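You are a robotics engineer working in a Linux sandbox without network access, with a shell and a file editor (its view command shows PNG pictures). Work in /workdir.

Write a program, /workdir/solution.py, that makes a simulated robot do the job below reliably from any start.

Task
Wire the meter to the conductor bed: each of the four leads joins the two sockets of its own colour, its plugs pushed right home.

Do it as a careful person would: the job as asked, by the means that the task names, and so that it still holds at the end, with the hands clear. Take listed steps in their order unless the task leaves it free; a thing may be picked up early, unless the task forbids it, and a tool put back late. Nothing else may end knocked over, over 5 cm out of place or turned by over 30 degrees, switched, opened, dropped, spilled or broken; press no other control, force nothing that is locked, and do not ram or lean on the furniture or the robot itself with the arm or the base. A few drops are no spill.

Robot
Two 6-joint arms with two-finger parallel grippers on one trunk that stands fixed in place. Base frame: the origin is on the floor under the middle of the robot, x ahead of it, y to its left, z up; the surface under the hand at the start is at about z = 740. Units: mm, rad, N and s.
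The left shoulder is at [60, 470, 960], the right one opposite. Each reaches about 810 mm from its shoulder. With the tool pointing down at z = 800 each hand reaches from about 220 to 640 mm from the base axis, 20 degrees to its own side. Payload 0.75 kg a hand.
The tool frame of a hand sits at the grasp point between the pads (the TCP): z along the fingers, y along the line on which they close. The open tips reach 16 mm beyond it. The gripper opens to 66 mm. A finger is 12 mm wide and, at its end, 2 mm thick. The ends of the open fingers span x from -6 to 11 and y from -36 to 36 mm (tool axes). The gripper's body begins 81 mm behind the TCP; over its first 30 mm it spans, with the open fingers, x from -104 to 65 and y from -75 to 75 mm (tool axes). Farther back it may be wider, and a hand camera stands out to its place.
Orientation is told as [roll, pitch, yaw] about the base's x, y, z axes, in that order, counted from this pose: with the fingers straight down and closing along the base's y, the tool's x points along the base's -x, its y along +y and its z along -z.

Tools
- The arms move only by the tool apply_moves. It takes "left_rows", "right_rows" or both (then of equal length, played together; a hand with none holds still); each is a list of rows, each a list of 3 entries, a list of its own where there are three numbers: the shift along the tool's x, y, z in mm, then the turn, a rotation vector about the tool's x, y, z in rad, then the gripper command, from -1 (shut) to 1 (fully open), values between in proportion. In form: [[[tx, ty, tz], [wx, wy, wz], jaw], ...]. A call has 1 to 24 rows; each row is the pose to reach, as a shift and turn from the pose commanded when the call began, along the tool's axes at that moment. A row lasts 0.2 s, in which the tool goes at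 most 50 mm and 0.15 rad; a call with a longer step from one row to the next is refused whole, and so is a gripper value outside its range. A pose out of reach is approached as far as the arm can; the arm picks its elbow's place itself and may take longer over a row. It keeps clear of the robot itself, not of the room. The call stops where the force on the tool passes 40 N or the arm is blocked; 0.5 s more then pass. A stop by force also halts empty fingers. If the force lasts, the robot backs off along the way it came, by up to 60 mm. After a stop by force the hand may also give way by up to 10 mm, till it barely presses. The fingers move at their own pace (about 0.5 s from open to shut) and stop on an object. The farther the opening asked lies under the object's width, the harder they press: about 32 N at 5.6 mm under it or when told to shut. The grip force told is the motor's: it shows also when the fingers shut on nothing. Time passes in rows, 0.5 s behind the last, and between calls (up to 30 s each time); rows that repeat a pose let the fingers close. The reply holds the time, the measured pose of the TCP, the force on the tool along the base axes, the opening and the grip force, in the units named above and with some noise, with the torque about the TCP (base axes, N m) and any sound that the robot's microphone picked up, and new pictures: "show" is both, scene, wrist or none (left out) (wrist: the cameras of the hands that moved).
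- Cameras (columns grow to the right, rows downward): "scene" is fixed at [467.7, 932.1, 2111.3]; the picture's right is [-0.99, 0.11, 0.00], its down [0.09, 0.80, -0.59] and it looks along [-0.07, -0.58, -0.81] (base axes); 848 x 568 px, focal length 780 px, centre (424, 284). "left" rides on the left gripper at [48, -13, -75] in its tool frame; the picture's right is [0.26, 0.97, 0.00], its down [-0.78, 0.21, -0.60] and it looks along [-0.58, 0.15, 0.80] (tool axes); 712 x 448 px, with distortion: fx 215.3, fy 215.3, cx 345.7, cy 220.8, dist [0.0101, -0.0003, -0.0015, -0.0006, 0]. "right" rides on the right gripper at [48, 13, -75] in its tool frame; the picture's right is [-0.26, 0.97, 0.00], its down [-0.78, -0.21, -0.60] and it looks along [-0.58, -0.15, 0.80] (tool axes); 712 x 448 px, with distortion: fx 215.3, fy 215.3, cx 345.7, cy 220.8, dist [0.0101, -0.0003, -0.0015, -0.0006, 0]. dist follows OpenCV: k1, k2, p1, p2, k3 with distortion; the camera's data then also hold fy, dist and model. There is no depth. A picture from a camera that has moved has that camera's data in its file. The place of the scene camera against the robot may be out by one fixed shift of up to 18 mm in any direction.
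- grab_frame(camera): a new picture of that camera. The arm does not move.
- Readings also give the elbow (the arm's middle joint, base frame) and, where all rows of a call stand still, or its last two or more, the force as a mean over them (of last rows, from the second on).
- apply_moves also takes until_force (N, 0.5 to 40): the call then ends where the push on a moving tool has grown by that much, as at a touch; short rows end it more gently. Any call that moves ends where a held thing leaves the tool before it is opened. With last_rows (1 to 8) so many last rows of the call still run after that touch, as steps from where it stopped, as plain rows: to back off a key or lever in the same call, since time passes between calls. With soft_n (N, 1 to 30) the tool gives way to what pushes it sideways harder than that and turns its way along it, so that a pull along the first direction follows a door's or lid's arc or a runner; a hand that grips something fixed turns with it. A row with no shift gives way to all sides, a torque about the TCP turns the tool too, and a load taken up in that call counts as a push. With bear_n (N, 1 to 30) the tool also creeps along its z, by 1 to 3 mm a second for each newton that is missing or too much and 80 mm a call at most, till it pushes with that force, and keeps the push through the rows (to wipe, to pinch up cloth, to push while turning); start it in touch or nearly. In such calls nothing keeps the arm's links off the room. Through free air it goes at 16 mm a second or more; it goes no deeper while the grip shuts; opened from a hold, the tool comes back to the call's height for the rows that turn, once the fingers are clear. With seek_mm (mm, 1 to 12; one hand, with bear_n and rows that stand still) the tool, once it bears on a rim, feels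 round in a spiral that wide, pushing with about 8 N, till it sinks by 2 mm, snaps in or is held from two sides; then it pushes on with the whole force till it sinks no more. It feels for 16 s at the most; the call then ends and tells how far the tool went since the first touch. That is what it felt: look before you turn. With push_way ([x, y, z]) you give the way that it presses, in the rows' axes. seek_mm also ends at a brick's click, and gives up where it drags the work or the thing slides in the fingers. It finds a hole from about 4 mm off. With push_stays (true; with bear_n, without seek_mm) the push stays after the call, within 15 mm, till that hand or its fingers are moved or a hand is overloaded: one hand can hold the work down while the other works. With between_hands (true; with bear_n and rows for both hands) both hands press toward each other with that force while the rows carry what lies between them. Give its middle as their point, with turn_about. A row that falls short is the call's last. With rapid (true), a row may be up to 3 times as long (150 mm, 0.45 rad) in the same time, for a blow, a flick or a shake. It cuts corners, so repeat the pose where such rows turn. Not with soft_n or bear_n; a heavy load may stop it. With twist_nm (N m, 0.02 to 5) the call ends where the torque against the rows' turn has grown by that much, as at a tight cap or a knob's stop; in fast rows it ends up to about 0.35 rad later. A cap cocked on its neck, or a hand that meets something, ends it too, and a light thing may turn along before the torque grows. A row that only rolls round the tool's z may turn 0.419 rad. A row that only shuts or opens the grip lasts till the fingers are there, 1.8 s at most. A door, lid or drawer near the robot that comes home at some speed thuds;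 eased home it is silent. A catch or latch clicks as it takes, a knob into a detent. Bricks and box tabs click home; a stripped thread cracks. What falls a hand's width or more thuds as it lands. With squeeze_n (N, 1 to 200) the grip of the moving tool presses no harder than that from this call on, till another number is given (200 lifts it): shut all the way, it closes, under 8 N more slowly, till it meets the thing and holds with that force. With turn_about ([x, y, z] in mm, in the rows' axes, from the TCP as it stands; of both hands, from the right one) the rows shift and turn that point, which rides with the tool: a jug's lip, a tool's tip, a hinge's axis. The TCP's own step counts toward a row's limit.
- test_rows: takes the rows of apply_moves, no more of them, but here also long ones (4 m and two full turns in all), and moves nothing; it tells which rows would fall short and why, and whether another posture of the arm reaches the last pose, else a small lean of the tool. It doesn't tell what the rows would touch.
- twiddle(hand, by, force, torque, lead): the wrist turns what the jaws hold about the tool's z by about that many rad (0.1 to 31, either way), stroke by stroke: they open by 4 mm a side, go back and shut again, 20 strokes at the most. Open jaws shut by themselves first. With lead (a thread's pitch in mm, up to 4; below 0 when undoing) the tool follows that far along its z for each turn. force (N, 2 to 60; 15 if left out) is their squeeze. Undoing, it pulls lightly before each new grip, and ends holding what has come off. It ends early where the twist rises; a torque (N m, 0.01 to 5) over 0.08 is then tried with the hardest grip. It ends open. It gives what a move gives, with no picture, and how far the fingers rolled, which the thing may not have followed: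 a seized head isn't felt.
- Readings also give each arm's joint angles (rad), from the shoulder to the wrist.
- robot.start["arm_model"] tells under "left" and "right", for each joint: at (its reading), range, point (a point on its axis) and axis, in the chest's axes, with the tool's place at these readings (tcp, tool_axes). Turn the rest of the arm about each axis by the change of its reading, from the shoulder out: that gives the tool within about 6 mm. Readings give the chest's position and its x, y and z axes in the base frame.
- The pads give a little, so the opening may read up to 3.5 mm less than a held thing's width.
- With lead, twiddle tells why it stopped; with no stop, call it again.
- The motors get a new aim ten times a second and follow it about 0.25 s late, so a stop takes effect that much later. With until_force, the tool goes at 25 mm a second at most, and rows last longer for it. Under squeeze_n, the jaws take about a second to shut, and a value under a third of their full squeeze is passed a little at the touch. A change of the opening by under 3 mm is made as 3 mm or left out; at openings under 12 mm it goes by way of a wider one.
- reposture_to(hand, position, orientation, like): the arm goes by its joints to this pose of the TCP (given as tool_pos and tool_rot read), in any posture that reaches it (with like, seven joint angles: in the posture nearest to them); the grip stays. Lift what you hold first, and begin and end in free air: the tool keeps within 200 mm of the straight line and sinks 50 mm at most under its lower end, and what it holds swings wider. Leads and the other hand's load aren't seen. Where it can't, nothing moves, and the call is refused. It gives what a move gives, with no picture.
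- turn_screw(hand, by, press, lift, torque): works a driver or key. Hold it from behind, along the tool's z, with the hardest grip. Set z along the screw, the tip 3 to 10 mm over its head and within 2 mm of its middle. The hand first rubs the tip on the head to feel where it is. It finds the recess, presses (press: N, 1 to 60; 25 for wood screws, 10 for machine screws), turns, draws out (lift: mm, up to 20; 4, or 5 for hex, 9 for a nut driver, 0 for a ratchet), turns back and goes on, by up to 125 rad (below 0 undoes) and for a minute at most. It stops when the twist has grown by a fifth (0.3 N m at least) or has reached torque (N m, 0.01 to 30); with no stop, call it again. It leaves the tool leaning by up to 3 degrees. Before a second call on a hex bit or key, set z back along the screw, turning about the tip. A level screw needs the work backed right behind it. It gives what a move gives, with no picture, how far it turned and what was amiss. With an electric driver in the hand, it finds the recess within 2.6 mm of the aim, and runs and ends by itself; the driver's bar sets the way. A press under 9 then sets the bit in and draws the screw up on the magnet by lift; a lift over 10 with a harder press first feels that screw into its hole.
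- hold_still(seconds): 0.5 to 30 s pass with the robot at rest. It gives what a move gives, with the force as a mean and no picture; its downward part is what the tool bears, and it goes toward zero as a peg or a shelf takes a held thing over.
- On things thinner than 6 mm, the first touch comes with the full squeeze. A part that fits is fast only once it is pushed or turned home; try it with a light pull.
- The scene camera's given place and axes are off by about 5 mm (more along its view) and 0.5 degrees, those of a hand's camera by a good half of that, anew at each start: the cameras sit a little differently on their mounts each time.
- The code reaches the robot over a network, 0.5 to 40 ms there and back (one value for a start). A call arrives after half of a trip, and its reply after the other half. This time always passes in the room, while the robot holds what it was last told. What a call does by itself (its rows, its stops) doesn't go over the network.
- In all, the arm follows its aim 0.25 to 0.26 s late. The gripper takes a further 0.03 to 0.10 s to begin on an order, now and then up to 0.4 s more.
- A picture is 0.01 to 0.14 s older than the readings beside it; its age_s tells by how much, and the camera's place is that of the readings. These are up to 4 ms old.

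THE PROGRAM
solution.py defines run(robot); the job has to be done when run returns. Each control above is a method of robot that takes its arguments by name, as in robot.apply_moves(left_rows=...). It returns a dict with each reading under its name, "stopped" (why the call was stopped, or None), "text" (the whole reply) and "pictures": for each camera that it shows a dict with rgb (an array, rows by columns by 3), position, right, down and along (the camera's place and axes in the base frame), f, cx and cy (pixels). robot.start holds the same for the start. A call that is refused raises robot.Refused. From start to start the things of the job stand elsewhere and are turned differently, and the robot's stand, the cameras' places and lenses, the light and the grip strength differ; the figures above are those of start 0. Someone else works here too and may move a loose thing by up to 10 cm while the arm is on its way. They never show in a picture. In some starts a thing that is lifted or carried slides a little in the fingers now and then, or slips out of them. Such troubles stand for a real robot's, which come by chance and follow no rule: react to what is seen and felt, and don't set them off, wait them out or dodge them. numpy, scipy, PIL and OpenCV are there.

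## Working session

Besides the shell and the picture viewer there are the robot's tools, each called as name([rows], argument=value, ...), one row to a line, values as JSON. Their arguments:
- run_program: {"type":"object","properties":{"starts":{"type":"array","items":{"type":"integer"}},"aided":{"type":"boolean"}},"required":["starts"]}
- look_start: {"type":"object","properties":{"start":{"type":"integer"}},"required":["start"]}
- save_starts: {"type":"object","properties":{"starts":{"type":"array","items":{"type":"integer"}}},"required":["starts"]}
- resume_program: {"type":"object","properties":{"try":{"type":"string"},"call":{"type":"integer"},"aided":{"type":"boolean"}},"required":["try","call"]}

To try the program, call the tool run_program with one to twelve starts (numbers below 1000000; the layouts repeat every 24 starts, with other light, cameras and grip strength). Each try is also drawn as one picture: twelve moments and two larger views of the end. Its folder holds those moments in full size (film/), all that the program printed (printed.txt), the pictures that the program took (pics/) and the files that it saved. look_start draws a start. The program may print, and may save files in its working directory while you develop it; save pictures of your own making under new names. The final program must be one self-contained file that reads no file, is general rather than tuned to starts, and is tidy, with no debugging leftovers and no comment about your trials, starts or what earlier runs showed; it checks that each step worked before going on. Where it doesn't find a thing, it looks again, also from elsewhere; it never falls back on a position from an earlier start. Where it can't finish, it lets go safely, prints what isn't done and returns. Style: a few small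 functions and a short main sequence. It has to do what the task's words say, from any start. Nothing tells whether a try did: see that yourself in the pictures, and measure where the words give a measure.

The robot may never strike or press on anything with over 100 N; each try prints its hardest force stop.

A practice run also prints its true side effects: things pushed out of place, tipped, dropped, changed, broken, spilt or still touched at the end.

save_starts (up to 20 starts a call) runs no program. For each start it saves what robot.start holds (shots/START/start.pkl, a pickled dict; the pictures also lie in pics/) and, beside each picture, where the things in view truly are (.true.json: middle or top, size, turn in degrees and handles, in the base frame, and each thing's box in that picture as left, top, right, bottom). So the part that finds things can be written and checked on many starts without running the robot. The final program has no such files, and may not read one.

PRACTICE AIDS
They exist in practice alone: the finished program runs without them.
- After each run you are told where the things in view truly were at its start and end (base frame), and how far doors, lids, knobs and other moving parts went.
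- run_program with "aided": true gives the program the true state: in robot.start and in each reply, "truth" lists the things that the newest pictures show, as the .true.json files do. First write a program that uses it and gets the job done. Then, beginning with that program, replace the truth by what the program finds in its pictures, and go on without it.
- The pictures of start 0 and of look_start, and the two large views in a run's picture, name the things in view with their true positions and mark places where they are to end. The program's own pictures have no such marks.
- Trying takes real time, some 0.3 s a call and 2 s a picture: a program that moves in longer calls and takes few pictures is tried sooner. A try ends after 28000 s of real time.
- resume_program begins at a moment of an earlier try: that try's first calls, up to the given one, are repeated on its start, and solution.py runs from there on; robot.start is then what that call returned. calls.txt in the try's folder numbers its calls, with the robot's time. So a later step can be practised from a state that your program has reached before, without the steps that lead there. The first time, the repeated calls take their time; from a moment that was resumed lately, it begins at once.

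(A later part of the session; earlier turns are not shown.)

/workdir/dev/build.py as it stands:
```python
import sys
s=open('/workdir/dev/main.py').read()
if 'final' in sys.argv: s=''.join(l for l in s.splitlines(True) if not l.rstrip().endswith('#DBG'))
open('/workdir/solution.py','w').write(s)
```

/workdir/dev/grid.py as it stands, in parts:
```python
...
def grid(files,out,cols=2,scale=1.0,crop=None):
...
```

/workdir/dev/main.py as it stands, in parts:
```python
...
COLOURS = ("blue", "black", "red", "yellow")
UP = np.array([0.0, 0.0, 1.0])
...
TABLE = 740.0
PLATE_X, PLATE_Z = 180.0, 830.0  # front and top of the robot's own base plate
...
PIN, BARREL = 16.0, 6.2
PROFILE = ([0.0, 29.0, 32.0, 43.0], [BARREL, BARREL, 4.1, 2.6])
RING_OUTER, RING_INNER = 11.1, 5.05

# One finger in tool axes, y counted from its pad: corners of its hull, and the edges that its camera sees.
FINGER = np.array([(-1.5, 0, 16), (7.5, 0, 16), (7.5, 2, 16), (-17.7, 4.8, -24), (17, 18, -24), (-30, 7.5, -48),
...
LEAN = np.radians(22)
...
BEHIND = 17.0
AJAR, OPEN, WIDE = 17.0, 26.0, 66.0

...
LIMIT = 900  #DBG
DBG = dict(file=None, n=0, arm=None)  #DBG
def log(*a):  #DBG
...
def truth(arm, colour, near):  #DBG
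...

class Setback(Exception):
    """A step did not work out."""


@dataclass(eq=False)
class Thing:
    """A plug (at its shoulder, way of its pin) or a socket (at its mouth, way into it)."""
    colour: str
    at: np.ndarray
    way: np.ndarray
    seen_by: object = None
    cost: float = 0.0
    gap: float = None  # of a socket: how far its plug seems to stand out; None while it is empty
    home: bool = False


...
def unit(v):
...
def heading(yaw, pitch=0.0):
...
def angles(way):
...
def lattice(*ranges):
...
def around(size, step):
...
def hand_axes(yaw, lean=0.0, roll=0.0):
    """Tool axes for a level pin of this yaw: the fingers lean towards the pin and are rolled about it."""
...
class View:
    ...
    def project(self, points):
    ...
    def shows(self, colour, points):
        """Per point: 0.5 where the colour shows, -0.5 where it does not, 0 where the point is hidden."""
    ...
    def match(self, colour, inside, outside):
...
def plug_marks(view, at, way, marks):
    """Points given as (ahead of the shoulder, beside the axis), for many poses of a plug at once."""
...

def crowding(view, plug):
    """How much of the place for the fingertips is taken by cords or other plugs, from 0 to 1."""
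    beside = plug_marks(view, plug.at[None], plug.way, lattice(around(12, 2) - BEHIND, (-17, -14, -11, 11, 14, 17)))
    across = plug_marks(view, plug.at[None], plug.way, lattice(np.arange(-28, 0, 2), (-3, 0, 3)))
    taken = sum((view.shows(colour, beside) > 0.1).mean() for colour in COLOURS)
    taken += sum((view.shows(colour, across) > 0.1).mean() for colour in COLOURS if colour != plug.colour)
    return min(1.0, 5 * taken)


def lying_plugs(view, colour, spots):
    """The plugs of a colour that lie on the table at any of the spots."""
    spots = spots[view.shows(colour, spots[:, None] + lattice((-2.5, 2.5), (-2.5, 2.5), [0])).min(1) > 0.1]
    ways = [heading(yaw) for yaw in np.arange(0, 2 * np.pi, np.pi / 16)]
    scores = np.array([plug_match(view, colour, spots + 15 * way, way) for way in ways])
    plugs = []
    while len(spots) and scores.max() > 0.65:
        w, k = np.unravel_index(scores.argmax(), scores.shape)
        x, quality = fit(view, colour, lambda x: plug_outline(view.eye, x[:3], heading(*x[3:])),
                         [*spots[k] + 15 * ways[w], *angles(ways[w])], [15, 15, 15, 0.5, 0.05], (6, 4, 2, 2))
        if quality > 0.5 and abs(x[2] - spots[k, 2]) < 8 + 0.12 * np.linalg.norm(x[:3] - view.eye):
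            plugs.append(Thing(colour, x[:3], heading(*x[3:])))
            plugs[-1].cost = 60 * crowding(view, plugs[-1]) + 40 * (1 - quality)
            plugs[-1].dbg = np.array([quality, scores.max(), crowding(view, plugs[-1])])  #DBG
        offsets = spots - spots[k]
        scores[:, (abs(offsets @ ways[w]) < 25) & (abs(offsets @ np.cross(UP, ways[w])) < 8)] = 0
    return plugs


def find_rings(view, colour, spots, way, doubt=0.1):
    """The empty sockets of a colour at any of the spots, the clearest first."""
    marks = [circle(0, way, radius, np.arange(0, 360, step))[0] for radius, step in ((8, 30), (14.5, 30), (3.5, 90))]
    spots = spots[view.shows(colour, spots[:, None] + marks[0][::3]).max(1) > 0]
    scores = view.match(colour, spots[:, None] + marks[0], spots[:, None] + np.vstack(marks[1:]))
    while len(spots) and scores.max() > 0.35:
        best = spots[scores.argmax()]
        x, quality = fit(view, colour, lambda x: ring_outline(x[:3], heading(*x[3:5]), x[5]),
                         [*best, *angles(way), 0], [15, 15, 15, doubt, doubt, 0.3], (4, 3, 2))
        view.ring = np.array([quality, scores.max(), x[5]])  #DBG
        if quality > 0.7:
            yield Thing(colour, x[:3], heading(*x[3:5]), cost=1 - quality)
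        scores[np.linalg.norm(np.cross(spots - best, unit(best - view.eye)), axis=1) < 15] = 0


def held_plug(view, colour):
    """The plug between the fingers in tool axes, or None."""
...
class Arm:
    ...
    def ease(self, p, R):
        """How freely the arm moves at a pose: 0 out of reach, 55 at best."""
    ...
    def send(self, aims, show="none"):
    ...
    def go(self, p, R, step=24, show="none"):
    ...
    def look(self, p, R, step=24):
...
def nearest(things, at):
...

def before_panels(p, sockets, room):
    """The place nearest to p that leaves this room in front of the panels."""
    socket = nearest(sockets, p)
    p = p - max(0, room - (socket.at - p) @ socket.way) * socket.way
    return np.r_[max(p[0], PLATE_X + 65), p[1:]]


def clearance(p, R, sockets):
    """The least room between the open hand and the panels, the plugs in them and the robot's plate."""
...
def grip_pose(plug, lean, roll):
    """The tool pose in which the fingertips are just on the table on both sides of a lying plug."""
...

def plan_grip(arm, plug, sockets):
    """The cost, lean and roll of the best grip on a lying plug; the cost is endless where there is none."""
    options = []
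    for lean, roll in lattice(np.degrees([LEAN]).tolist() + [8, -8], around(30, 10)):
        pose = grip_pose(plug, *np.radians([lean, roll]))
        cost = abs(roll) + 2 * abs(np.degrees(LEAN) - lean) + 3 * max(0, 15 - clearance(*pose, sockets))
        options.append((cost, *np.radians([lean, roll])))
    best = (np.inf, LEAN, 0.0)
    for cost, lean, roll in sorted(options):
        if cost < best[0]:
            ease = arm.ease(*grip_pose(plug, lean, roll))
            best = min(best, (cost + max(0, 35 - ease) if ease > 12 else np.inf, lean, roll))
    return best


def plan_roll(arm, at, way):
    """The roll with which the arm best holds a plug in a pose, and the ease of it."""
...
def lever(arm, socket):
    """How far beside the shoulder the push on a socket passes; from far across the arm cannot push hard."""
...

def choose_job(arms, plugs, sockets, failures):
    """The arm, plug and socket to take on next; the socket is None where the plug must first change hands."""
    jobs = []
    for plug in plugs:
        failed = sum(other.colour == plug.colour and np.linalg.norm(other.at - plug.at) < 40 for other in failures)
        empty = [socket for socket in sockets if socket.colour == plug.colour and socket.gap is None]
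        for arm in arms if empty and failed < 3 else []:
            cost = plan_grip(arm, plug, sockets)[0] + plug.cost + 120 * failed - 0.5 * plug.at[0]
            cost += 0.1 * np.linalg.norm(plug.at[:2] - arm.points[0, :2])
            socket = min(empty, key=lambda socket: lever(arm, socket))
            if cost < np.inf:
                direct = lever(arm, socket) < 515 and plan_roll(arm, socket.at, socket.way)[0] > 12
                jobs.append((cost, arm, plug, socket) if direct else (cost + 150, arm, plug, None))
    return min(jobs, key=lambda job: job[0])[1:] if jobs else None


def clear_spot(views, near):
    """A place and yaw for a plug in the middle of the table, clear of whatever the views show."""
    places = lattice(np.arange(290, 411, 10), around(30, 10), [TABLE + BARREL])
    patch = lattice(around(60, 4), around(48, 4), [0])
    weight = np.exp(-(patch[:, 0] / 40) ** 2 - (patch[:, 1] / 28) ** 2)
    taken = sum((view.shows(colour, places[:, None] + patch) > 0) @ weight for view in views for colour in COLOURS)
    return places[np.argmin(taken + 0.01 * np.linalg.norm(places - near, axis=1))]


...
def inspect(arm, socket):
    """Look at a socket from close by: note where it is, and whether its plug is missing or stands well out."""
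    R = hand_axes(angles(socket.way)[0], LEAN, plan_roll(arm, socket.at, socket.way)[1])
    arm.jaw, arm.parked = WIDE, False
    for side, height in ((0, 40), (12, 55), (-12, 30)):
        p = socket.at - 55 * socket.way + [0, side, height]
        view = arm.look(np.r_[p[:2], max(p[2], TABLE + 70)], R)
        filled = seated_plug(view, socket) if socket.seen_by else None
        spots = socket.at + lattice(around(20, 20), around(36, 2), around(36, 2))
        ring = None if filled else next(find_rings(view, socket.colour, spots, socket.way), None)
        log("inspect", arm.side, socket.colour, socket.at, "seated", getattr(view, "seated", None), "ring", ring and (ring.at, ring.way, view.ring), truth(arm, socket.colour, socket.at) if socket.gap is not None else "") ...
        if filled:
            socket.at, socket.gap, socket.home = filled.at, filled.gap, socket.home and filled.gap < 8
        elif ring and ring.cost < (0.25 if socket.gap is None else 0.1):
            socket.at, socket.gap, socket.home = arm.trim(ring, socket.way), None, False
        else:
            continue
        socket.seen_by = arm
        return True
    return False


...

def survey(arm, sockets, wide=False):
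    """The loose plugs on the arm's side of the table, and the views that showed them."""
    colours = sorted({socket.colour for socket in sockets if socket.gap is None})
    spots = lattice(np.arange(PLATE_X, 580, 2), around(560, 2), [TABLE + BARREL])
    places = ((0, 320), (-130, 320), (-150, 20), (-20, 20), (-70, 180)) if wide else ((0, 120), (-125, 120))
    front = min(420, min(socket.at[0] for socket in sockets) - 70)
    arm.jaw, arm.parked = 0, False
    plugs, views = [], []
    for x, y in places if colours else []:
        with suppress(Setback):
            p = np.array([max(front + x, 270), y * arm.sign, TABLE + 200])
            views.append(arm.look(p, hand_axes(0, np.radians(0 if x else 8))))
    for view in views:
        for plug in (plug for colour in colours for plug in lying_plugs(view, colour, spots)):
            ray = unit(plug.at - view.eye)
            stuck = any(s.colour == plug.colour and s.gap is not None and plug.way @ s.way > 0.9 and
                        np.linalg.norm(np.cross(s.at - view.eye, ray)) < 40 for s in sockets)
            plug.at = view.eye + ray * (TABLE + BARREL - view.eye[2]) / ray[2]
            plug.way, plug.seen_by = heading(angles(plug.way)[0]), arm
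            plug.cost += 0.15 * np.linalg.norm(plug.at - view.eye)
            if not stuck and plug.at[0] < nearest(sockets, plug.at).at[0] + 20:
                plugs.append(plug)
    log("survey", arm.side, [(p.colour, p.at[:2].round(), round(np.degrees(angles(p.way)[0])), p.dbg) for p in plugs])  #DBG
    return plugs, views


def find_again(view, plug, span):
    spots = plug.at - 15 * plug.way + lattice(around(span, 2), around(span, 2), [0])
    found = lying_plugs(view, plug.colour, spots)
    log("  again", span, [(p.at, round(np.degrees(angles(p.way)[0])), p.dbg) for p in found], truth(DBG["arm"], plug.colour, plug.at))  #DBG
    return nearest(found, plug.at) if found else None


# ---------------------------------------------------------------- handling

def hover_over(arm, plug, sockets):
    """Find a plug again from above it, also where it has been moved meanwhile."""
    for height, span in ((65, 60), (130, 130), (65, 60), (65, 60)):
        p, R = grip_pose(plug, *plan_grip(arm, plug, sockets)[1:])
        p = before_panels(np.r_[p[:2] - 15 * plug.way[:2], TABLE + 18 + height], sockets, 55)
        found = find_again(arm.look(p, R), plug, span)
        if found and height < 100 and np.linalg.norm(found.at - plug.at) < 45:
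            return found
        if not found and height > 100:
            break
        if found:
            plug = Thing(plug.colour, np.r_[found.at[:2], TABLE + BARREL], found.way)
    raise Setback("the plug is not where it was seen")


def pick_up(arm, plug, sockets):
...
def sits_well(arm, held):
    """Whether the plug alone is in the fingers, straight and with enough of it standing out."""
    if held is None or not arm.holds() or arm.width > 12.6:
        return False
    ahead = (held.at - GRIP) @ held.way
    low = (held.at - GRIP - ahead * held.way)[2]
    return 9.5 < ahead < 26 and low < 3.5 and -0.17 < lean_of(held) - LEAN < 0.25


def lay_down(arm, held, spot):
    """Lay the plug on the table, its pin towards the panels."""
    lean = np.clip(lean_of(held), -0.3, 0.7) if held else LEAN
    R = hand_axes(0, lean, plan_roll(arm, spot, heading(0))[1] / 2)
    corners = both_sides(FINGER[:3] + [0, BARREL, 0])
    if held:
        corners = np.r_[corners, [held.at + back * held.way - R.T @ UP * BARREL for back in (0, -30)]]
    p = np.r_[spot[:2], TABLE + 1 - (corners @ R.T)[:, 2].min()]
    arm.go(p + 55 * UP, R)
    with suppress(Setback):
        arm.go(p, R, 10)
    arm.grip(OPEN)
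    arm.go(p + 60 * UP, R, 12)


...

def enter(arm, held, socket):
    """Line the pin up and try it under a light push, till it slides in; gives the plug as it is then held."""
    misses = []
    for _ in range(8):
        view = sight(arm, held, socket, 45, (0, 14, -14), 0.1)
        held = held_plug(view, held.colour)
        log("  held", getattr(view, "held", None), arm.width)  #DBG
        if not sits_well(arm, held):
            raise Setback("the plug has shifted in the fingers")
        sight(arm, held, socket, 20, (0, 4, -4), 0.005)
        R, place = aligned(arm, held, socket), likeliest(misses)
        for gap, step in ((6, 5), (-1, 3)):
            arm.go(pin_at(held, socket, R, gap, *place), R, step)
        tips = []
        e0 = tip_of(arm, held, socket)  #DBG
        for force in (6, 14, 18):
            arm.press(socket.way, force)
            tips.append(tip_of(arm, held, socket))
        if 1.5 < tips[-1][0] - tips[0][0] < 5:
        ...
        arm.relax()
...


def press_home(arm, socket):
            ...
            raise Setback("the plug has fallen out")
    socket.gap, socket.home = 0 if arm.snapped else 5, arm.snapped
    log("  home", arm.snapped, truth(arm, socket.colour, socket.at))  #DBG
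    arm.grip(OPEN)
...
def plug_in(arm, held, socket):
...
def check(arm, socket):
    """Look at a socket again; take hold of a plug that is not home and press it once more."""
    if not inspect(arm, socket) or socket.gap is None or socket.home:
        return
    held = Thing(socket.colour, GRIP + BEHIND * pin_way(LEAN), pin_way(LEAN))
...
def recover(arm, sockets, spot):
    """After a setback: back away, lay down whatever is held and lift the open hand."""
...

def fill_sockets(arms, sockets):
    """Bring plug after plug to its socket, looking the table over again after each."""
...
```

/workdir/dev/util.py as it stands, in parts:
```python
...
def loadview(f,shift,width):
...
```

```bash
cd /workdir; cat > dev/patch1.py <<'E'
import re
s=open('dev/main.py').read()
def rep(a,b,n=1):
    global s
    assert s.count(a)>=1,a
    assert n!=1 or s.count(a)==1,(s.count(a),a)
    s=s.replace(a,b)
def func(name,new):
    global s
    m=re.search(r'^def '+name+r'\(.*?(?=^\n\n(def |class |# ---|@data)|\Z)',s,re.S|re.M)
    assert m,name
    s=s[:m.start()]+new.strip('\n')+'\n'+s[m.end():]

rep('''class Setback(Exception):
    """A step did not work out."""
''','''class Setback(Exception):
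    """A step did not work out."""


class Hemmed(Setback):
    """The plug that comes with this lies where it cannot be gripped cleanly."""
''')
rep('''    cost: float = 0.0
''','''    score: float = 1.0  # how well its picture matches
    crowded: float = 0.0
''')
rep('''RING_OUTER, RING_INNER = 11.1, 5.05
''','''RING_OUTER, RING_INNER = 11.1, 5.05
CORD, SLACK = 2.0, 330.0  # a cord's radius, and how far a free end may safely be drawn from the plugged one
''')
func('crowding','''
def overlaid(view, plug, heights=(0,)):
    """The share of a plug's barrel, or of the air above it, that shows the colour of another lead."""
    barrel = plug_marks(view, plug.at + np.outer(heights, UP), plug.way, lattice(np.arange(-28, 0, 2), (-3, 0, 3)))
    return sum((view.shows(colour, barrel) > 0.1).mean(1).max() for colour in COLOURS if colour != plug.colour)


def crowding(view, plug):
    """How much of the place for the fingertips is taken by cords or other plugs, from 0 to 1."""
    beside = plug_marks(view, plug.at[None], plug.way, lattice(around(12, 2) - BEHIND, (-17, -14, -11, 11, 14, 17)))
    taken = sum((view.shows(colour, beside) > 0.1).mean() for colour in COLOURS)
    return min(1.0, 5 * (taken + overlaid(view, plug, (0, 15))))
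''')
rep('''            plugs.append(Thing(colour, x[:3], heading(*x[3:])))
            plugs[-1].cost = 60 * crowding(view, plugs[-1]) + 40 * (1 - quality)
            plugs[-1].dbg = np.array([quality, scores.max(), crowding(view, plugs[-1])])  #DBG
''','''            plugs.append(Thing(colour, x[:3], heading(*x[3:]), score=min(quality, scores.max())))
            plugs[-1].crowded = crowding(view, plugs[-1])
            plugs[-1].dbg = np.array([quality, scores.max(), plugs[-1].crowded])  #DBG
''')
rep('''def find_rings(''','''def cord_pieces(view, colour, spots):
    """Straight pieces of a cord at any of the spots, each as the plug that would be gripped in the same way."""
    spots = spots - (BARREL - CORD) * UP
    spots = spots[view.shows(colour, spots) > 0.2]
    ways = [heading(yaw) for yaw in np.arange(0, np.pi, np.pi / 24)]
    marks = lattice(around(15, 3), [0]), lattice(around(12, 4), (-6, 6))
    scores = np.array([view.match(colour, *(plug_marks(view, spots, way, m) for m in marks)) for way in ways])
    pieces = []
    while len(spots) and scores.max() > 0.7:
        w, k = np.unravel_index(scores.argmax(), scores.shape)
        for way in (ways[w], -ways[w]):
            pieces.append(Thing(colour, spots[k] + BEHIND * way + (BARREL - CORD) * UP, way))
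            pieces[-1].crowded = crowding(view, pieces[-1])
            pieces[-1].dbg = np.array([scores.max(), pieces[-1].crowded])  #DBG
        scores[:, np.linalg.norm(spots - spots[k], axis=1) < 10] = 0
    return pieces


def find_rings(''')
rep("yield Thing(colour, x[:3], heading(*x[3:5]), cost=1 - quality)","yield Thing(colour, x[:3], heading(*x[3:5]), score=quality)")
rep("elif ring and ring.cost < (0.25 if socket.gap is None else 0.1):","elif ring and ring.score > (0.75 if socket.gap is None else 0.9):")
rep("socket.at, socket.gap, socket.home = filled.at, filled.gap, socket.home and filled.gap < 8","socket.at, socket.gap = filled.at, filled.gap")
func('choose_job','''
def margin(plug, sockets):
    """How far a plug lies from the table's edge or from the panels, where it would be hard to get."""
    return min(plug.at[0] - PLATE_X, nearest(sockets, plug.at).at[0] + 35 - plug.at[0])


def in_lane(thing, socket, length):
    """Whether a thing lies in front of a socket, where the cord from it comes down."""
    offset = socket.at - thing.at + BEHIND * thing.way
    return -20 < offset @ socket.way < length and abs(np.cross(offset, socket.way)[2]) < 38


def urgency(plug, plugs, sockets):
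    """How soon a plug should be taken. Of a loose lead, the end that is left lying swings away from the other."""
    least = min(margin(other, sockets) for other in plugs if other.colour == plug.colour)
    if any(socket.colour == plug.colour and socket.gap is not None for socket in sockets):
        return 40 - 0.3 * least
    return -0.3 * least - 2 * (margin(plug, sockets) - least)


def choose_socket(arm, plug, plugs, sockets):
    """The cost of the best socket for a plug, and the socket; that is None where the plug must change hands."""
    options = [(60 + 200 * all(s.gap is None for s in sockets if s.colour == plug.colour), None)]
    for socket in sockets:
        if socket.colour == plug.colour and socket.gap is None and lever(arm, socket) < 515:
            covered = {other.colour for other in plugs if in_lane(other, socket, 220)} - {plug.colour}
            if plan_roll(arm, socket.at, socket.way)[0] > 12:
                options = [option for option in options if option[1]]
                options.append((70 * len(covered) + 0.05 * np.linalg.norm(socket.at - plug.at), socket))
    return min(options, key=lambda option: option[0])


def choose_job(arms, plugs, sockets, failures):
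    """The arm, plug and socket to take on next, or None."""
    jobs = []
    for plug in (plug for plug in plugs if plug.colour in unfinished(sockets)):
        failed = [arm for arm, other in failures
                  if other.colour == plug.colour and np.linalg.norm(other.at - plug.at) < 40]
        for arm in arms if len(failed) < 3 else []:
            grip, (cost, socket) = plan_grip(arm, plug, sockets)[0], choose_socket(arm, plug, plugs, sockets)
            if grip == np.inf:
                grip, cost = 250 + lever(arm, Thing(plug.colour, plug.at, heading(0))), 0
            cost += grip + 60 * plug.crowded + 100 * (1 - plug.score) + 60 * (len(failed) + failed.count(arm))
            cost += 0.1 * np.linalg.norm(plug.at[:2] - arm.points[0, :2]) - urgency(plug, plugs, sockets)
            jobs.append((cost, arm, plug, socket))
    log("  jobs", [(round(j[0]), j[1].side[0], j[2].colour, j[2].at[:2].round(), j[3] and round(j[3].at[1])) for j in sorted(jobs, key=lambda j: j[0])[:8]])  #DBG
    return min(jobs, key=lambda job: job[0])[1:] if jobs else None
''')
func('clear_spot','''
def clear_spot(views, sockets, near, sides):
    """A place for a plug between the edge and the panels and between two values of y, clear of what the views show."""
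    front = nearest(sockets, near).at[0] - 114
    places = lattice(np.arange(290, max(front, 300), 10), np.arange(min(sides), max(sides) + 1, 10), [TABLE + BARREL])
    patch = lattice(around(60, 4), around(48, 4), [0])
    weight = np.exp(-(patch[:, 0] / 40) ** 2 - (patch[:, 1] / 28) ** 2)
    taken = sum((view.shows(colour, places[:, None] + patch) > 0) @ weight for view in views for colour in COLOURS)
    return places[np.argmin(taken + 0.03 * np.linalg.norm(places - near, axis=1))]
''')
rep('''def before_panels(''','''def unfinished(sockets):
    return sorted({socket.colour for socket in sockets if socket.gap is None})


def before_panels(''')
func('survey','''
def survey(arm, sockets, wide=False):
    """Views of the arm's side of the table."""
    places = ((0, 320), (-130, 320), (-150, 20), (-20, 20), (-70, 180)) if wide else ((0, 120), (-125, 120))
    front = min(420, min(socket.at[0] for socket in sockets) - 70)
    arm.jaw, arm.parked = 0, False
    views = []
    for x, y in places if unfinished(sockets) else []:
        with suppress(Setback):
            p = np.array([max(front + x, 270), y * arm.sign, TABLE + 200])
            views.append(arm.look(p, hand_axes(0, np.radians(0 if x else 8))))
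    return views


def loose_plugs(views, sockets):
    """The plugs that the views show lying on the table. One plug may come up several times."""
    spots = lattice(np.arange(PLATE_X, 580, 2), around(560, 2), [TABLE + BARREL])
    plugs = []
    for view in views:
        for plug in (plug for colour in unfinished(sockets) for plug in lying_plugs(view, colour, spots)):
            ray = unit(plug.at - view.eye)
            stuck = any(s.colour == plug.colour and s.gap is not None and plug.way @ s.way > 0.9 and
                        np.linalg.norm(np.cross(s.at - view.eye, ray)) < 40 for s in sockets)
            plug.at = view.eye + ray * (TABLE + BARREL - view.eye[2]) / ray[2]
            plug.way = heading(angles(plug.way)[0])
            if not stuck and plug.at[0] > PLATE_X and (margin(plug, sockets) > 75 or plug.score > 0.74):
                plugs.append(plug)
    log("survey", [(p.colour, p.at[:2].round(), round(np.degrees(angles(p.way)[0])), p.dbg) for p in plugs])  #DBG
    return plugs


def free_pieces(view, colour, sockets, middle, size):
    """The pieces of a cord near a place that lie on the open table, not hanging from a socket."""
    spots = np.r_[middle[:2], TABLE + BARREL] + lattice(around(size, 1.5), around(size, 1.5), [0])
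    spots = spots[(spots[:, 0] > PLATE_X + 30) & (spots[:, 0] < nearest(sockets, middle).at[0] - 20)]
    return [piece for piece in cord_pieces(view, colour, spots)
            if not any(s.colour == colour and s.gap is not None and in_lane(piece, s, 150) for s in sockets)]


def hidden_plug(views, colour, sockets):
    """Where a plug that does not show is likely to be: beyond where its cord runs off the open table."""
    pieces = [piece for view in views for piece in free_pieces(view, colour, sockets, view.p, 200)]
    if not pieces:
        return None
    piece = min(pieces, key=lambda piece: margin(piece, sockets))
    log("hidden", colour, piece.at, piece.way, len(pieces))  #DBG
    return Thing(colour, piece.at + 230 * piece.way, piece.way, score=0.0)
''')
func('find_again','''
def find_again(view, plug, span, find=lying_plugs):
    """The plug or piece of cord in a view that agrees best with one seen before, or None."""
    spots = plug.at - BEHIND * plug.way + lattice(around(span, 2), around(span, 2), [0])
    found = find(view, plug.colour, spots)
    log("  again", span, [(p.at, round(np.degrees(angles(p.way)[0])), p.dbg) for p in found[:4]], truth(DBG["arm"], plug.colour, plug.at))  #DBG
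    return min(found, key=lambda other: np.linalg.norm(other.at - plug.at) - 10 * other.way @ plug.way, default=None)
''')
func('hover_over','''
def hover_over(arm, plug, sockets):
    """Find a plug again from above it, also where it has been moved meanwhile."""
    for height, span in ((65, 60), (130, 130), (65, 60), (65, 60)):
        p, R = grip_pose(plug, *plan_grip(arm, plug, sockets)[1:])
        p = before_panels(np.r_[p[:2] - 15 * plug.way[:2], TABLE + 18 + height], sockets, 55)
        found = find_again(arm.look(p, R if arm.ease(p, R) else hand_axes(0, LEAN)), plug, span)
        if found and height < 100 and np.linalg.norm(found.at - plug.at) < 45:
            return Thing(plug.colour, found.at, found.way, crowded=found.crowded)
        if not found and height > 100:
            break
        if found:
            plug = Thing(plug.colour, np.r_[found.at[:2], TABLE + BARREL], found.way)
    raise Setback("the plug is not where it was seen")
''')
func('pick_up','''
def come_down(arm, thing, lean, roll, find):
    """Bring the open fingers to just above a lying thing, correcting by sight; gives the thing as last seen."""
    upward = np.array([-np.sin(lean), 0, -np.cos(lean)])
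    for _ in range(3):
        p, R = grip_pose(thing, lean, roll)
        found = find_again(arm.look(p + R @ upward * (20 + 13 * abs(roll)), R, 12), thing, 24, find)
        if not found:
            raise Setback("the thing was lost from sight")
        settled, thing = np.linalg.norm(found.at - thing.at) < 8, found
        if settled:
            break
    return thing


def pinch(arm, p, R, depth, ajar):
    """Set the fingertips on the table and shut them; rolled fingers are set down again when partly shut."""
    arm.go(p - depth * UP, R, 5)
    log("  down", arm.p - p, arm.reply[arm.side + "_force"])  #DBG
    if ajar:
        arm.grip(ajar)
        arm.go(p - (depth + 0.5) * UP, R, 5)
    arm.grip(0)
    log("  shut", arm.p - p, arm.width)  #DBG


def pick_up(arm, plug, sockets, choosy):
    """Take a plug from the table; gives its pose in tool axes."""
    arm.jaw, arm.parked = OPEN, False
    plug = hover_over(arm, plug, sockets)
    cost, lean, roll = plan_grip(arm, plug, sockets)
    log("  grip", cost, np.degrees([lean, roll]), "room", round(clearance(*grip_pose(plug, lean, roll), sockets)), plug.crowded)  #DBG
    if cost == np.inf or clearance(*grip_pose(plug, lean, roll), sockets) < 0 or choosy and plug.crowded > 0.7:
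        raise Hemmed(plug)
    plug = come_down(arm, plug, lean, roll, lying_plugs)
    p, R = grip_pose(plug, lean, roll)
    pinch(arm, p, R, 2.5, AJAR * (abs(roll) > 0.25))
    if not 8 < arm.width < THICK:
        raise Hemmed(plug)
    arm.go(before_panels(arm.p + 14 * UP - 10 * plug.way, sockets, 55), R, 8)
    view = arm.look(before_panels(np.r_[arm.p[:2], TABLE + 80], sockets, 95), R)
    held = held_plug(view, plug.colour)
    log("  held", getattr(view, "held", None), arm.width, held and overlaid(view, Thing(held.colour, arm.p + arm.R @ held.at, arm.R @ held.way)))  #DBG
    if held and overlaid(view, Thing(held.colour, arm.p + arm.R @ held.at, arm.R @ held.way)) > 0.08:
        arm.go(p + 10 * UP - 10 * plug.way, R, 10)
        raise Hemmed(plug)
    return held


def within_slack(p, piece, plug, sockets):
    """The place nearest to p to which a piece of cord can be drawn without a pull on the lead's other plug."""
    for socket in sockets:
        if socket.colour == piece.colour and socket.gap is not None:
            tail = socket.at - 45 * socket.way
            at_plug = plug.score > 0 and np.linalg.norm(piece.at - plug.at + 60 * plug.way) < 45
            slack = max(SLACK * at_plug, np.linalg.norm(piece.at - tail) + 30)
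            p = tail + (p - tail) * min(1, slack / np.linalg.norm(p - tail))
    return p


def choose_piece(arm, plug, sockets):
    """Look for the cord behind a plug; gives the piece of it that is best to grip, with the lean for that."""
    behind = plug.at - 60 * plug.way
    for height in (170, 120, 220):
        p = before_panels(np.r_[behind[:2], TABLE + height], sockets, 80)
        arm.jaw = 0
        pieces = free_pieces(arm.look(np.r_[max(p[0], 270), p[1:]], hand_axes(0)), plug.colour, sockets, p, 150)
        costs = [np.linalg.norm(piece.at - behind) + 150 * piece.crowded for piece in pieces]
        options = []
        for k in np.argsort(costs)[:30]:
            cost, lean, _ = plan_grip(arm, pieces[k], sockets, 0)
            options.append((costs[k] + 2 * cost, lean, pieces[k]))
        cost, lean, piece = min(options, key=lambda option: option[0], default=(np.inf, 0, None))
        log("  piece", len(pieces), cost, lean, piece and (piece.at, piece.way, piece.dbg))  #DBG
        if cost < np.inf and clearance(*grip_pose(piece, lean, 0), sockets) > 5:
            return piece, lean
    raise Setback("no piece of the cord can be gripped")


def tug(arm, plug, sockets, spot):
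    """Take a lead by its cord, behind a plug that cannot be gripped, and draw the plug out to a clear spot."""
    arm.parked = False
    piece, lean = choose_piece(arm, plug, sockets)
    p, R = grip_pose(piece, lean, 0)
    arm.jaw = OPEN
    arm.go(before_panels(p + 70 * UP, sockets, 55), R)
    piece = come_down(arm, piece, lean, 0, cord_pieces)
    p, R = grip_pose(piece, lean, 0)
    pinch(arm, p, R, 7, 12)
    if not 0.8 < arm.width < 6:
        raise Setback("the fingers missed the cord")
    length = np.linalg.norm(plug.at - p)
    away = piece.way * np.sign(piece.way @ (p - plug.at))
    above = np.r_[spot[:2] + min(length, 60) * away[:2], TABLE + np.clip(length, 70, 220)]
    end = np.r_[above[0], above[1] + 0.7 * arm.sign * max(0, length - 80), p[2] + 8]
    R_end = R if arm.ease(before_panels(end, sockets, 80), R) > 12 else hand_axes(0, lean)
    log("  tug", plug.at, p, length, above, end)  #DBG
    for place, axes in ((p + 50 * away + 10 * UP, R), (above, R_end), (end, R_end)):
        arm.go(before_panels(within_slack(place, piece, plug, sockets), sockets, 70), axes, 15)
    log("  tugged", arm.width, truth(arm, plug.colour, arm.p))  #DBG
    let_go(arm)


def let_go(arm):
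    arm.grip(OPEN)
    arm.go(arm.p + 60 * UP, arm.R, 12)
''')
rep('''    arm.grip(OPEN)
    arm.go(p + 60 * UP, R, 12)
''','''    let_go(arm)
''')
rep("AJAR, OPEN, WIDE = 17.0, 26.0, 66.0","THICK, AJAR, OPEN, WIDE = 12.6, 17.0, 26.0, 66.0  # openings; from the first on, more than a plug is in the grip")
rep("arm.width > 12.6","arm.width > THICK")
rep("def plan_grip(arm, plug, sockets):","def plan_grip(arm, plug, sockets, most_roll=30):")
rep("[8, -8], around(30, 10))","[8, -8], around(most_roll, 10))")
rep('''    socket.gap, socket.home = 0 if arm.snapped else 5, arm.snapped
''','''    socket.home |= arm.snapped
''')
rep('''    enter(arm, held, socket)
    press_home''','''    enter(arm, held, socket)
    socket.gap = 5.0
    press_home''')
rep("socket.gap is None or socket.home:\n        return","socket.gap is None or socket.home and socket.gap < 8:\n        return")
func('fill_sockets','''
def move_plug(arm, plug, socket, sockets, views, choosy):
    """Put a plug into its socket, or else lay it where it is better to get at."""
    side = arm.sign * np.clip(arm.sign * plug.at[1], 70, 250)
    spot = clear_spot(views, sockets, plug.at, (side - 80, side + 80) if socket else (-30, 30))
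    try:
        try:
            if plug.score == 0:
                raise Hemmed(plug)
            held = pick_up(arm, plug, sockets, choosy)
        except Hemmed as hemmed:
            log("HEMMED")  #DBG
            if arm.p[2] < TABLE + 50:
                let_go(arm)
            tug(arm, hemmed.args[0], sockets, spot)
            return False
        if socket and sits_well(arm, held):
            plug_in(arm, held, socket)
        else:
            log("  lay down", spot)  #DBG
            lay_down(arm, held, spot)
        return True
    except Setback as error:  #DBG
        log("SETBACK", error)  #DBG
        recover(arm, sockets, spot)  #DBG
        return False  #DBG
    except Setback:
        recover(arm, sockets, spot)
        return False


def search(arms, sockets, failures):
    """Look the whole table over; gives the views, and the plugs that show or else where they are likely to be."""
    views = {arm: survey(arm, sockets, wide=True) for arm in arms}
    plugs = {arm: loose_plugs(views[arm], sockets) for arm in arms}
    if not choose_job(arms, sum(plugs.values(), []), sockets, failures):
        hidden = [hidden_plug(sum(views.values(), []), colour, sockets) for colour in unfinished(sockets)]
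        plugs[arms[0]] += [plug for plug in hidden if plug]
    return views, plugs


def fill_sockets(arms, sockets):
    """Bring plug after plug to its socket, looking the table over again after each."""
    views = {arm: survey(arm, sockets) for arm in arms}
    plugs, failures = {arm: loose_plugs(views[arm], sockets) for arm in arms}, []
    for _ in range(24):
        if DBG["arm"].reply["time"] > LIMIT: return  #DBG
        job = choose_job(arms, sum(plugs.values(), []), sockets, failures)
        if job is None and unfinished(sockets):
            views, plugs = search(arms, sockets, failures)
            job = choose_job(arms, sum(plugs.values(), []), sockets, failures)
        if job is None:
            return
        arm, plug, socket = job
        log("JOB", arm.side, plug.colour, plug.at, "->", socket and socket.at)  #DBG
        choosy = sum(other.colour == plug.colour for _, other in failures) < 2
        if not move_plug(arm, plug, socket, sockets, sum(views.values(), []), choosy):
            failures.append((arm, plug))
        views[arm] = survey(arm, sockets)
        arm.send([arm.aim], "both"); log("STATE", [(t["name"][:3], *np.int32(t["centre"]).tolist()) for t in arm.reply.get("truth", []) if "plug" in t["name"]])  #DBG
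        plugs[arm] = loose_plugs(views[arm], sockets)
        plugs[arm.other] = [other for other in plugs[arm.other] if other.colour != plug.colour]
''')
open('dev/main.py','w').write(s)
E
python3 dev/patch1.py && python3 dev/build.py && python3 -c "import solution" && grep -n "\.cost\|seen_by" dev/main.py
```

```text
72:    seen_by: object = None
673:        filled = seated_plug(view, socket) if socket.seen_by else None
683:        socket.seen_by = arm
```

```bash
cd /workdir; sed -i 's/arm.send(\[arm.aim\], "both")/arm.send([arm.aim], "scene")/; s/plug.colour, sockets, p, 150)/plug.colour, sockets, p, 190)/' dev/main.py; cat dev/util.py | head -60; cat > dev/t23.py <<'E'
exec(open('dev/main.py').read()); exec(open('dev/util.py').read())
import time,sys
sys.path.insert(0,'dev')
from grid import grid
ims=[]
sockets=[Thing(c,np.array([525.,y,784]),heading(0)) for c,y in (('red',330),('yellow',230),('red',75),('yellow',25),('blue',-25),('black',-75),('blue',-230),('black',-330))]
for f,w in (('runs/021_start0/pics/132_right.png',0),('runs/021_start0/pics/133_right.png',0),('runs/021_start0/pics/134_right.png',26),('runs/021_start0/pics/137_right.png',26)):
    v=loadview(f,np.zeros(3),w)
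    im=cv2.imread(f)
    for c in COLOURS:
        t=time.time();ps=free_pieces(v,c,sockets,v.p,190);print(c,len(ps),round(time.time()-t,2))
        for p in ps:
            a=p.at-BEHIND*p.way-4.2*UP
            uv=v.project(np.array([a,a+4*p.way])).round().astype(int)
            cv2.line(im,tuple(uv[0].tolist()),tuple(uv[1].tolist()),(0,255,0) if p.crowded<.2 else (255,0,255),2)
    ims.append(cv2.rotate(im,cv2.ROTATE_180))
grid(ims,'view/a.png',2,1.1)
E
python3 dev/t23.py
```

```text
import sys;sys.path.insert(0,'dev')
from grid import grid
np.set_printoptions(precision=2,suppress=True,linewidth=200)
def mkview(r,side,shift=np.zeros(3)):
    R=Rotation.from_euler('xyz',r[side+'_tool_rot']).as_matrix()@DOWN
    return View(r['pictures'][side],np.array(r[side+'_tool_pos']),R,r[side+"_width"],shift,np.eye(3))
def calib(r,side):
    v=mkview(r,side);x,q=fit(v,'black',lambda x:finger_outline(v,x),np.zeros(3),[10,10,10],(20,12,6,3,2),masked=False);return x,q
def draw(v,lasts,crop=None,scale=1,mask=True):
    im=v.rgb[...,::-1].astype(np.uint8).copy()
    if mask:
        for c in cv2.findContours(v.free.astype(np.uint8),cv2.RETR_LIST,cv2.CHAIN_APPROX_NONE)[0]: cv2.polylines(im,[c],True,(255,255,0),1)
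    x0,y0,x1,y1=crop or (0,0,712,448);im=cv2.resize(im[y0:y1,x0:x1],None,fx=scale,fy=scale,interpolation=cv2.INTER_CUBIC)
    for uv,found,used,miss in lasts:
        for u,ok in zip(uv,used): cv2.circle(im,tuple((((u-[x0,y0]+.5)*scale-.5)*4).round().astype(int).tolist()),4 if scale<2 else 6,(0,255,0) if ok else (255,0,255),-1,cv2.LINE_AA,2)
    return im
import json
def loadview(f,shift,width):
    d=json.load(open(f[:-4]+'.json'));d['rgb']=cv2.imread(f)[...,::-1]
    s=-1 if 'left' in f else 1
    M=np.array([d['right'],d['down'],d['along']]);T=np.array([[.26*-s,.97,0],[-.78,-.21*s,-.6],[-.58,-.15*s,.8]])
    R=Rotation.from_matrix(M.T@T).as_matrix();p=np.array(d['position'])-R@[48,13*s,-75]
    return View(d,p,R,width,np.array(shift),np.eye(3))
blue 36 0.12
black 14 0.07
red 0 0.02
yellow 30 0.09
blue 10 0.04
black 22 0.08
red 0 0.02
yellow 8 0.05
blue 38 0.11
black 16 0.07
red 0 0.02
yellow 28 0.1
blue 38 0.11
black 8 0.06
red 0 0.02
yellow 30 0.1
```

View /workdir/view/a.png

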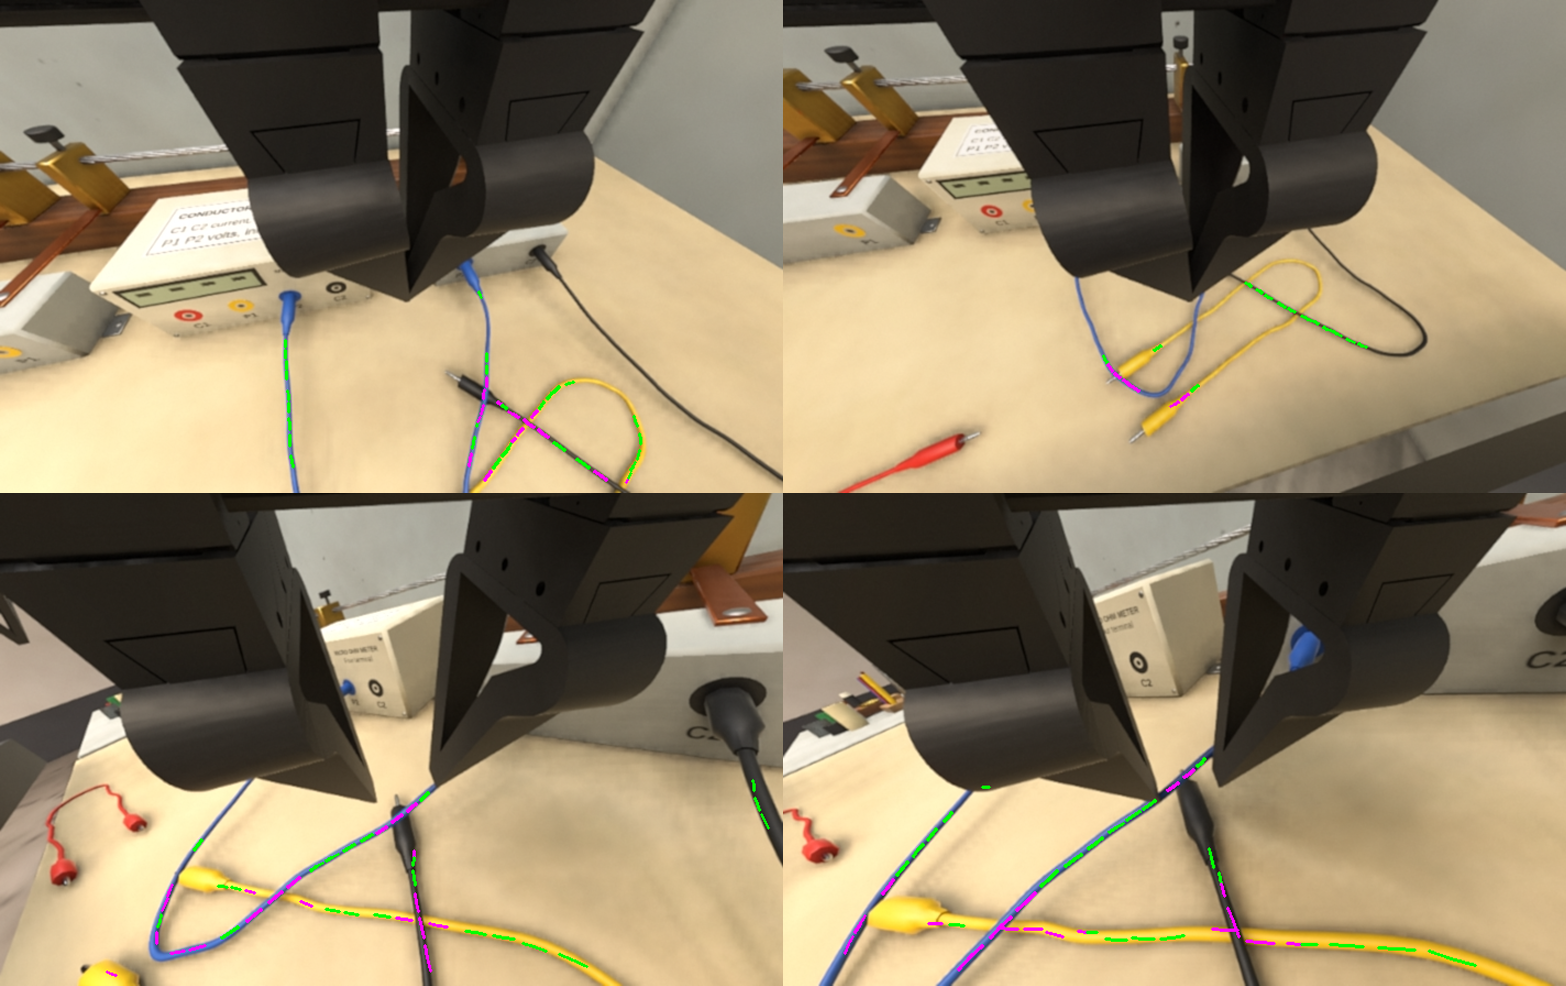

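```bash
cd /workdir; python3 - <<'E'
s=open('dev/main.py').read()
a=s[s.index("    spots = spots[view.shows(colour, spots) > 0.2]\n"):s.index("        w, k = np.unravel_index(scores.argmax(), scores.shape)\n        for way in (ways[w], -ways[w]):")]
s=s.replace(a,'''    spots = spots[view.shows(colour, spots) > -0.1]
    ways = [heading(yaw) for yaw in np.arange(0, np.pi, np.pi / 24)]
    lines = [lattice(around(15, 3), sides) for sides in ((-0.7, 0.7), (-7, -4.5), (4.5, 7))]
    shown = np.array([[view.shows(colour, plug_marks(view, spots, way, line)).mean(1) for way in ways] for line in lines])
    scores, pieces = shown[0] - shown[1:].max(0), []
    while len(spots) and scores.max() > 0.45:
''')
open('dev/main.py','w').write(s)
E
python3 dev/t23.py | tr '\n' ';'; python3 dev/build.py
```

```text
blue 52 3.28;black 14 3.2;red 0 3.27;yellow 34 3.38;blue 30 2.2;black 24 2.21;red 0 2.23;yellow 40 2.41;blue 48 4.34;black 18 4.38;red 0 4.28;yellow 36 4.44;blue 40 4.94;black 12 4.92;red 0 4.78;yellow 28 4.95;
```

View /workdir/view/a.png

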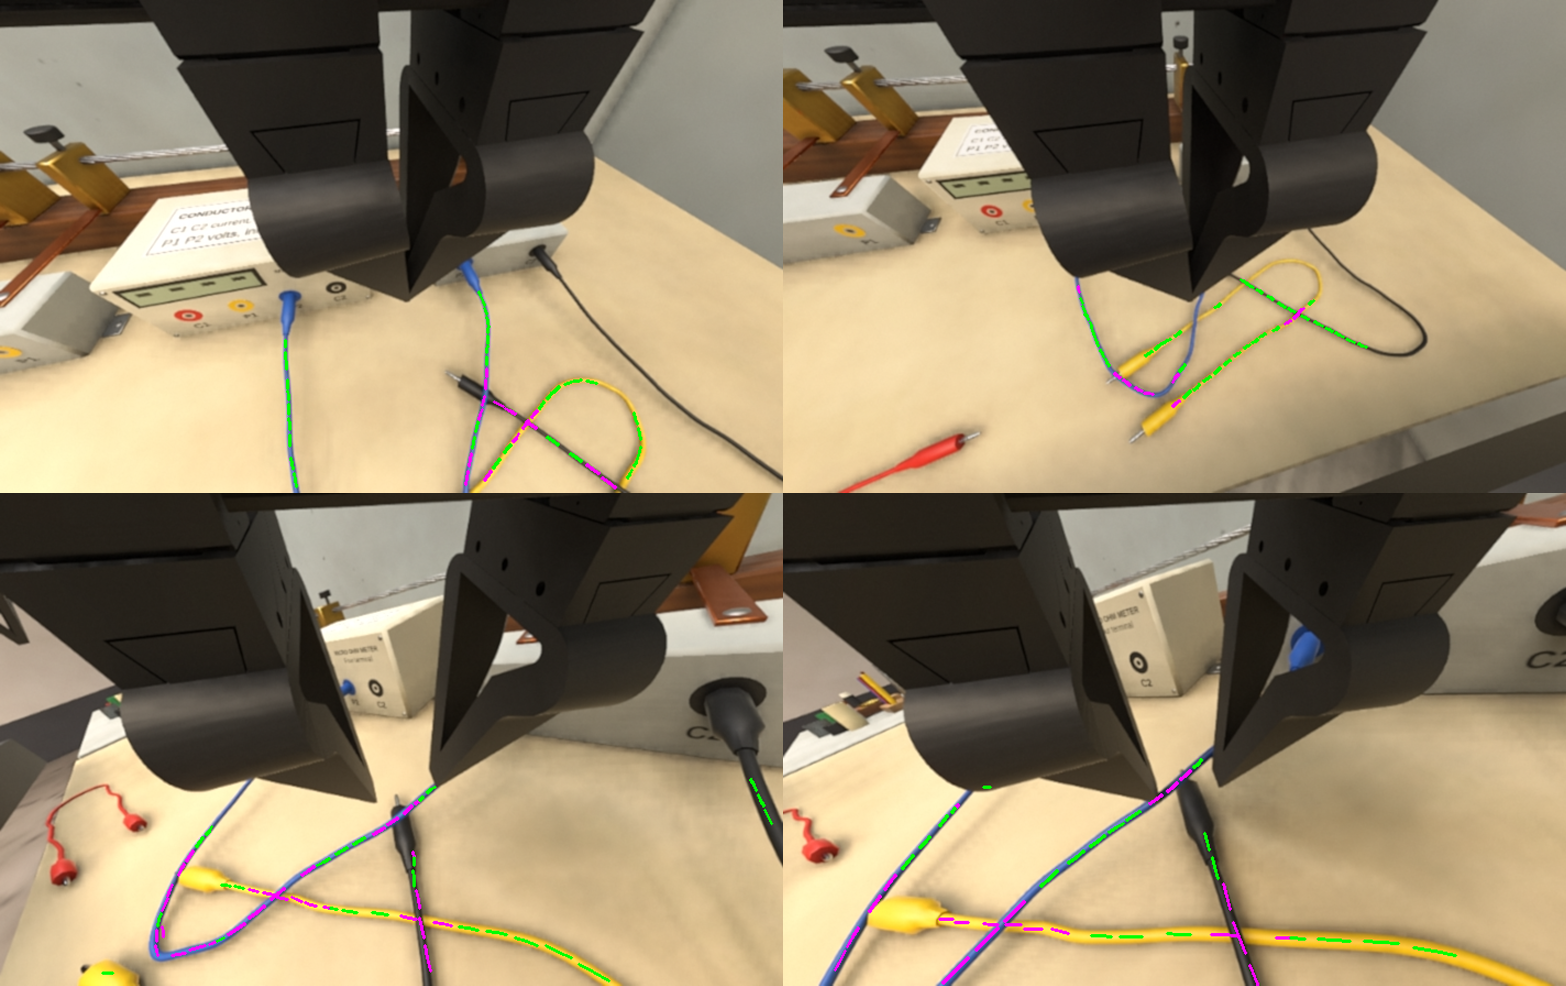

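```bash
cd /workdir; sed -i 's/spots = spots\[view.shows(colour, spots) > -0.1\]/spots = spots[view.shows(colour, spots) > 0]/; s/while len(spots) and scores.max() > 0.45:/while len(spots) and scores.max() > 0.52:/' dev/main.py; python3 - <<'E'
s=open('/workdir/dev/main.py').read()
s=s.replace("    scores, pieces = shown[0] - shown[1:].max(0), []\n","    scores, pieces = shown[0] - shown[1:].max(0), []\n")
E
python3 dev/t23.py | tr '\n' ';'; python3 dev/build.py
```

```text
blue 42 0.15;black 14 0.1;red 0 0.02;yellow 32 0.13;blue 18 0.09;black 24 0.12;red 0 0.02;yellow 26 0.16;blue 38 0.18;black 16 0.13;red 0 0.03;yellow 28 0.16;blue 36 0.16;black 8 0.11;red 0 0.02;yellow 28 0.15;
```

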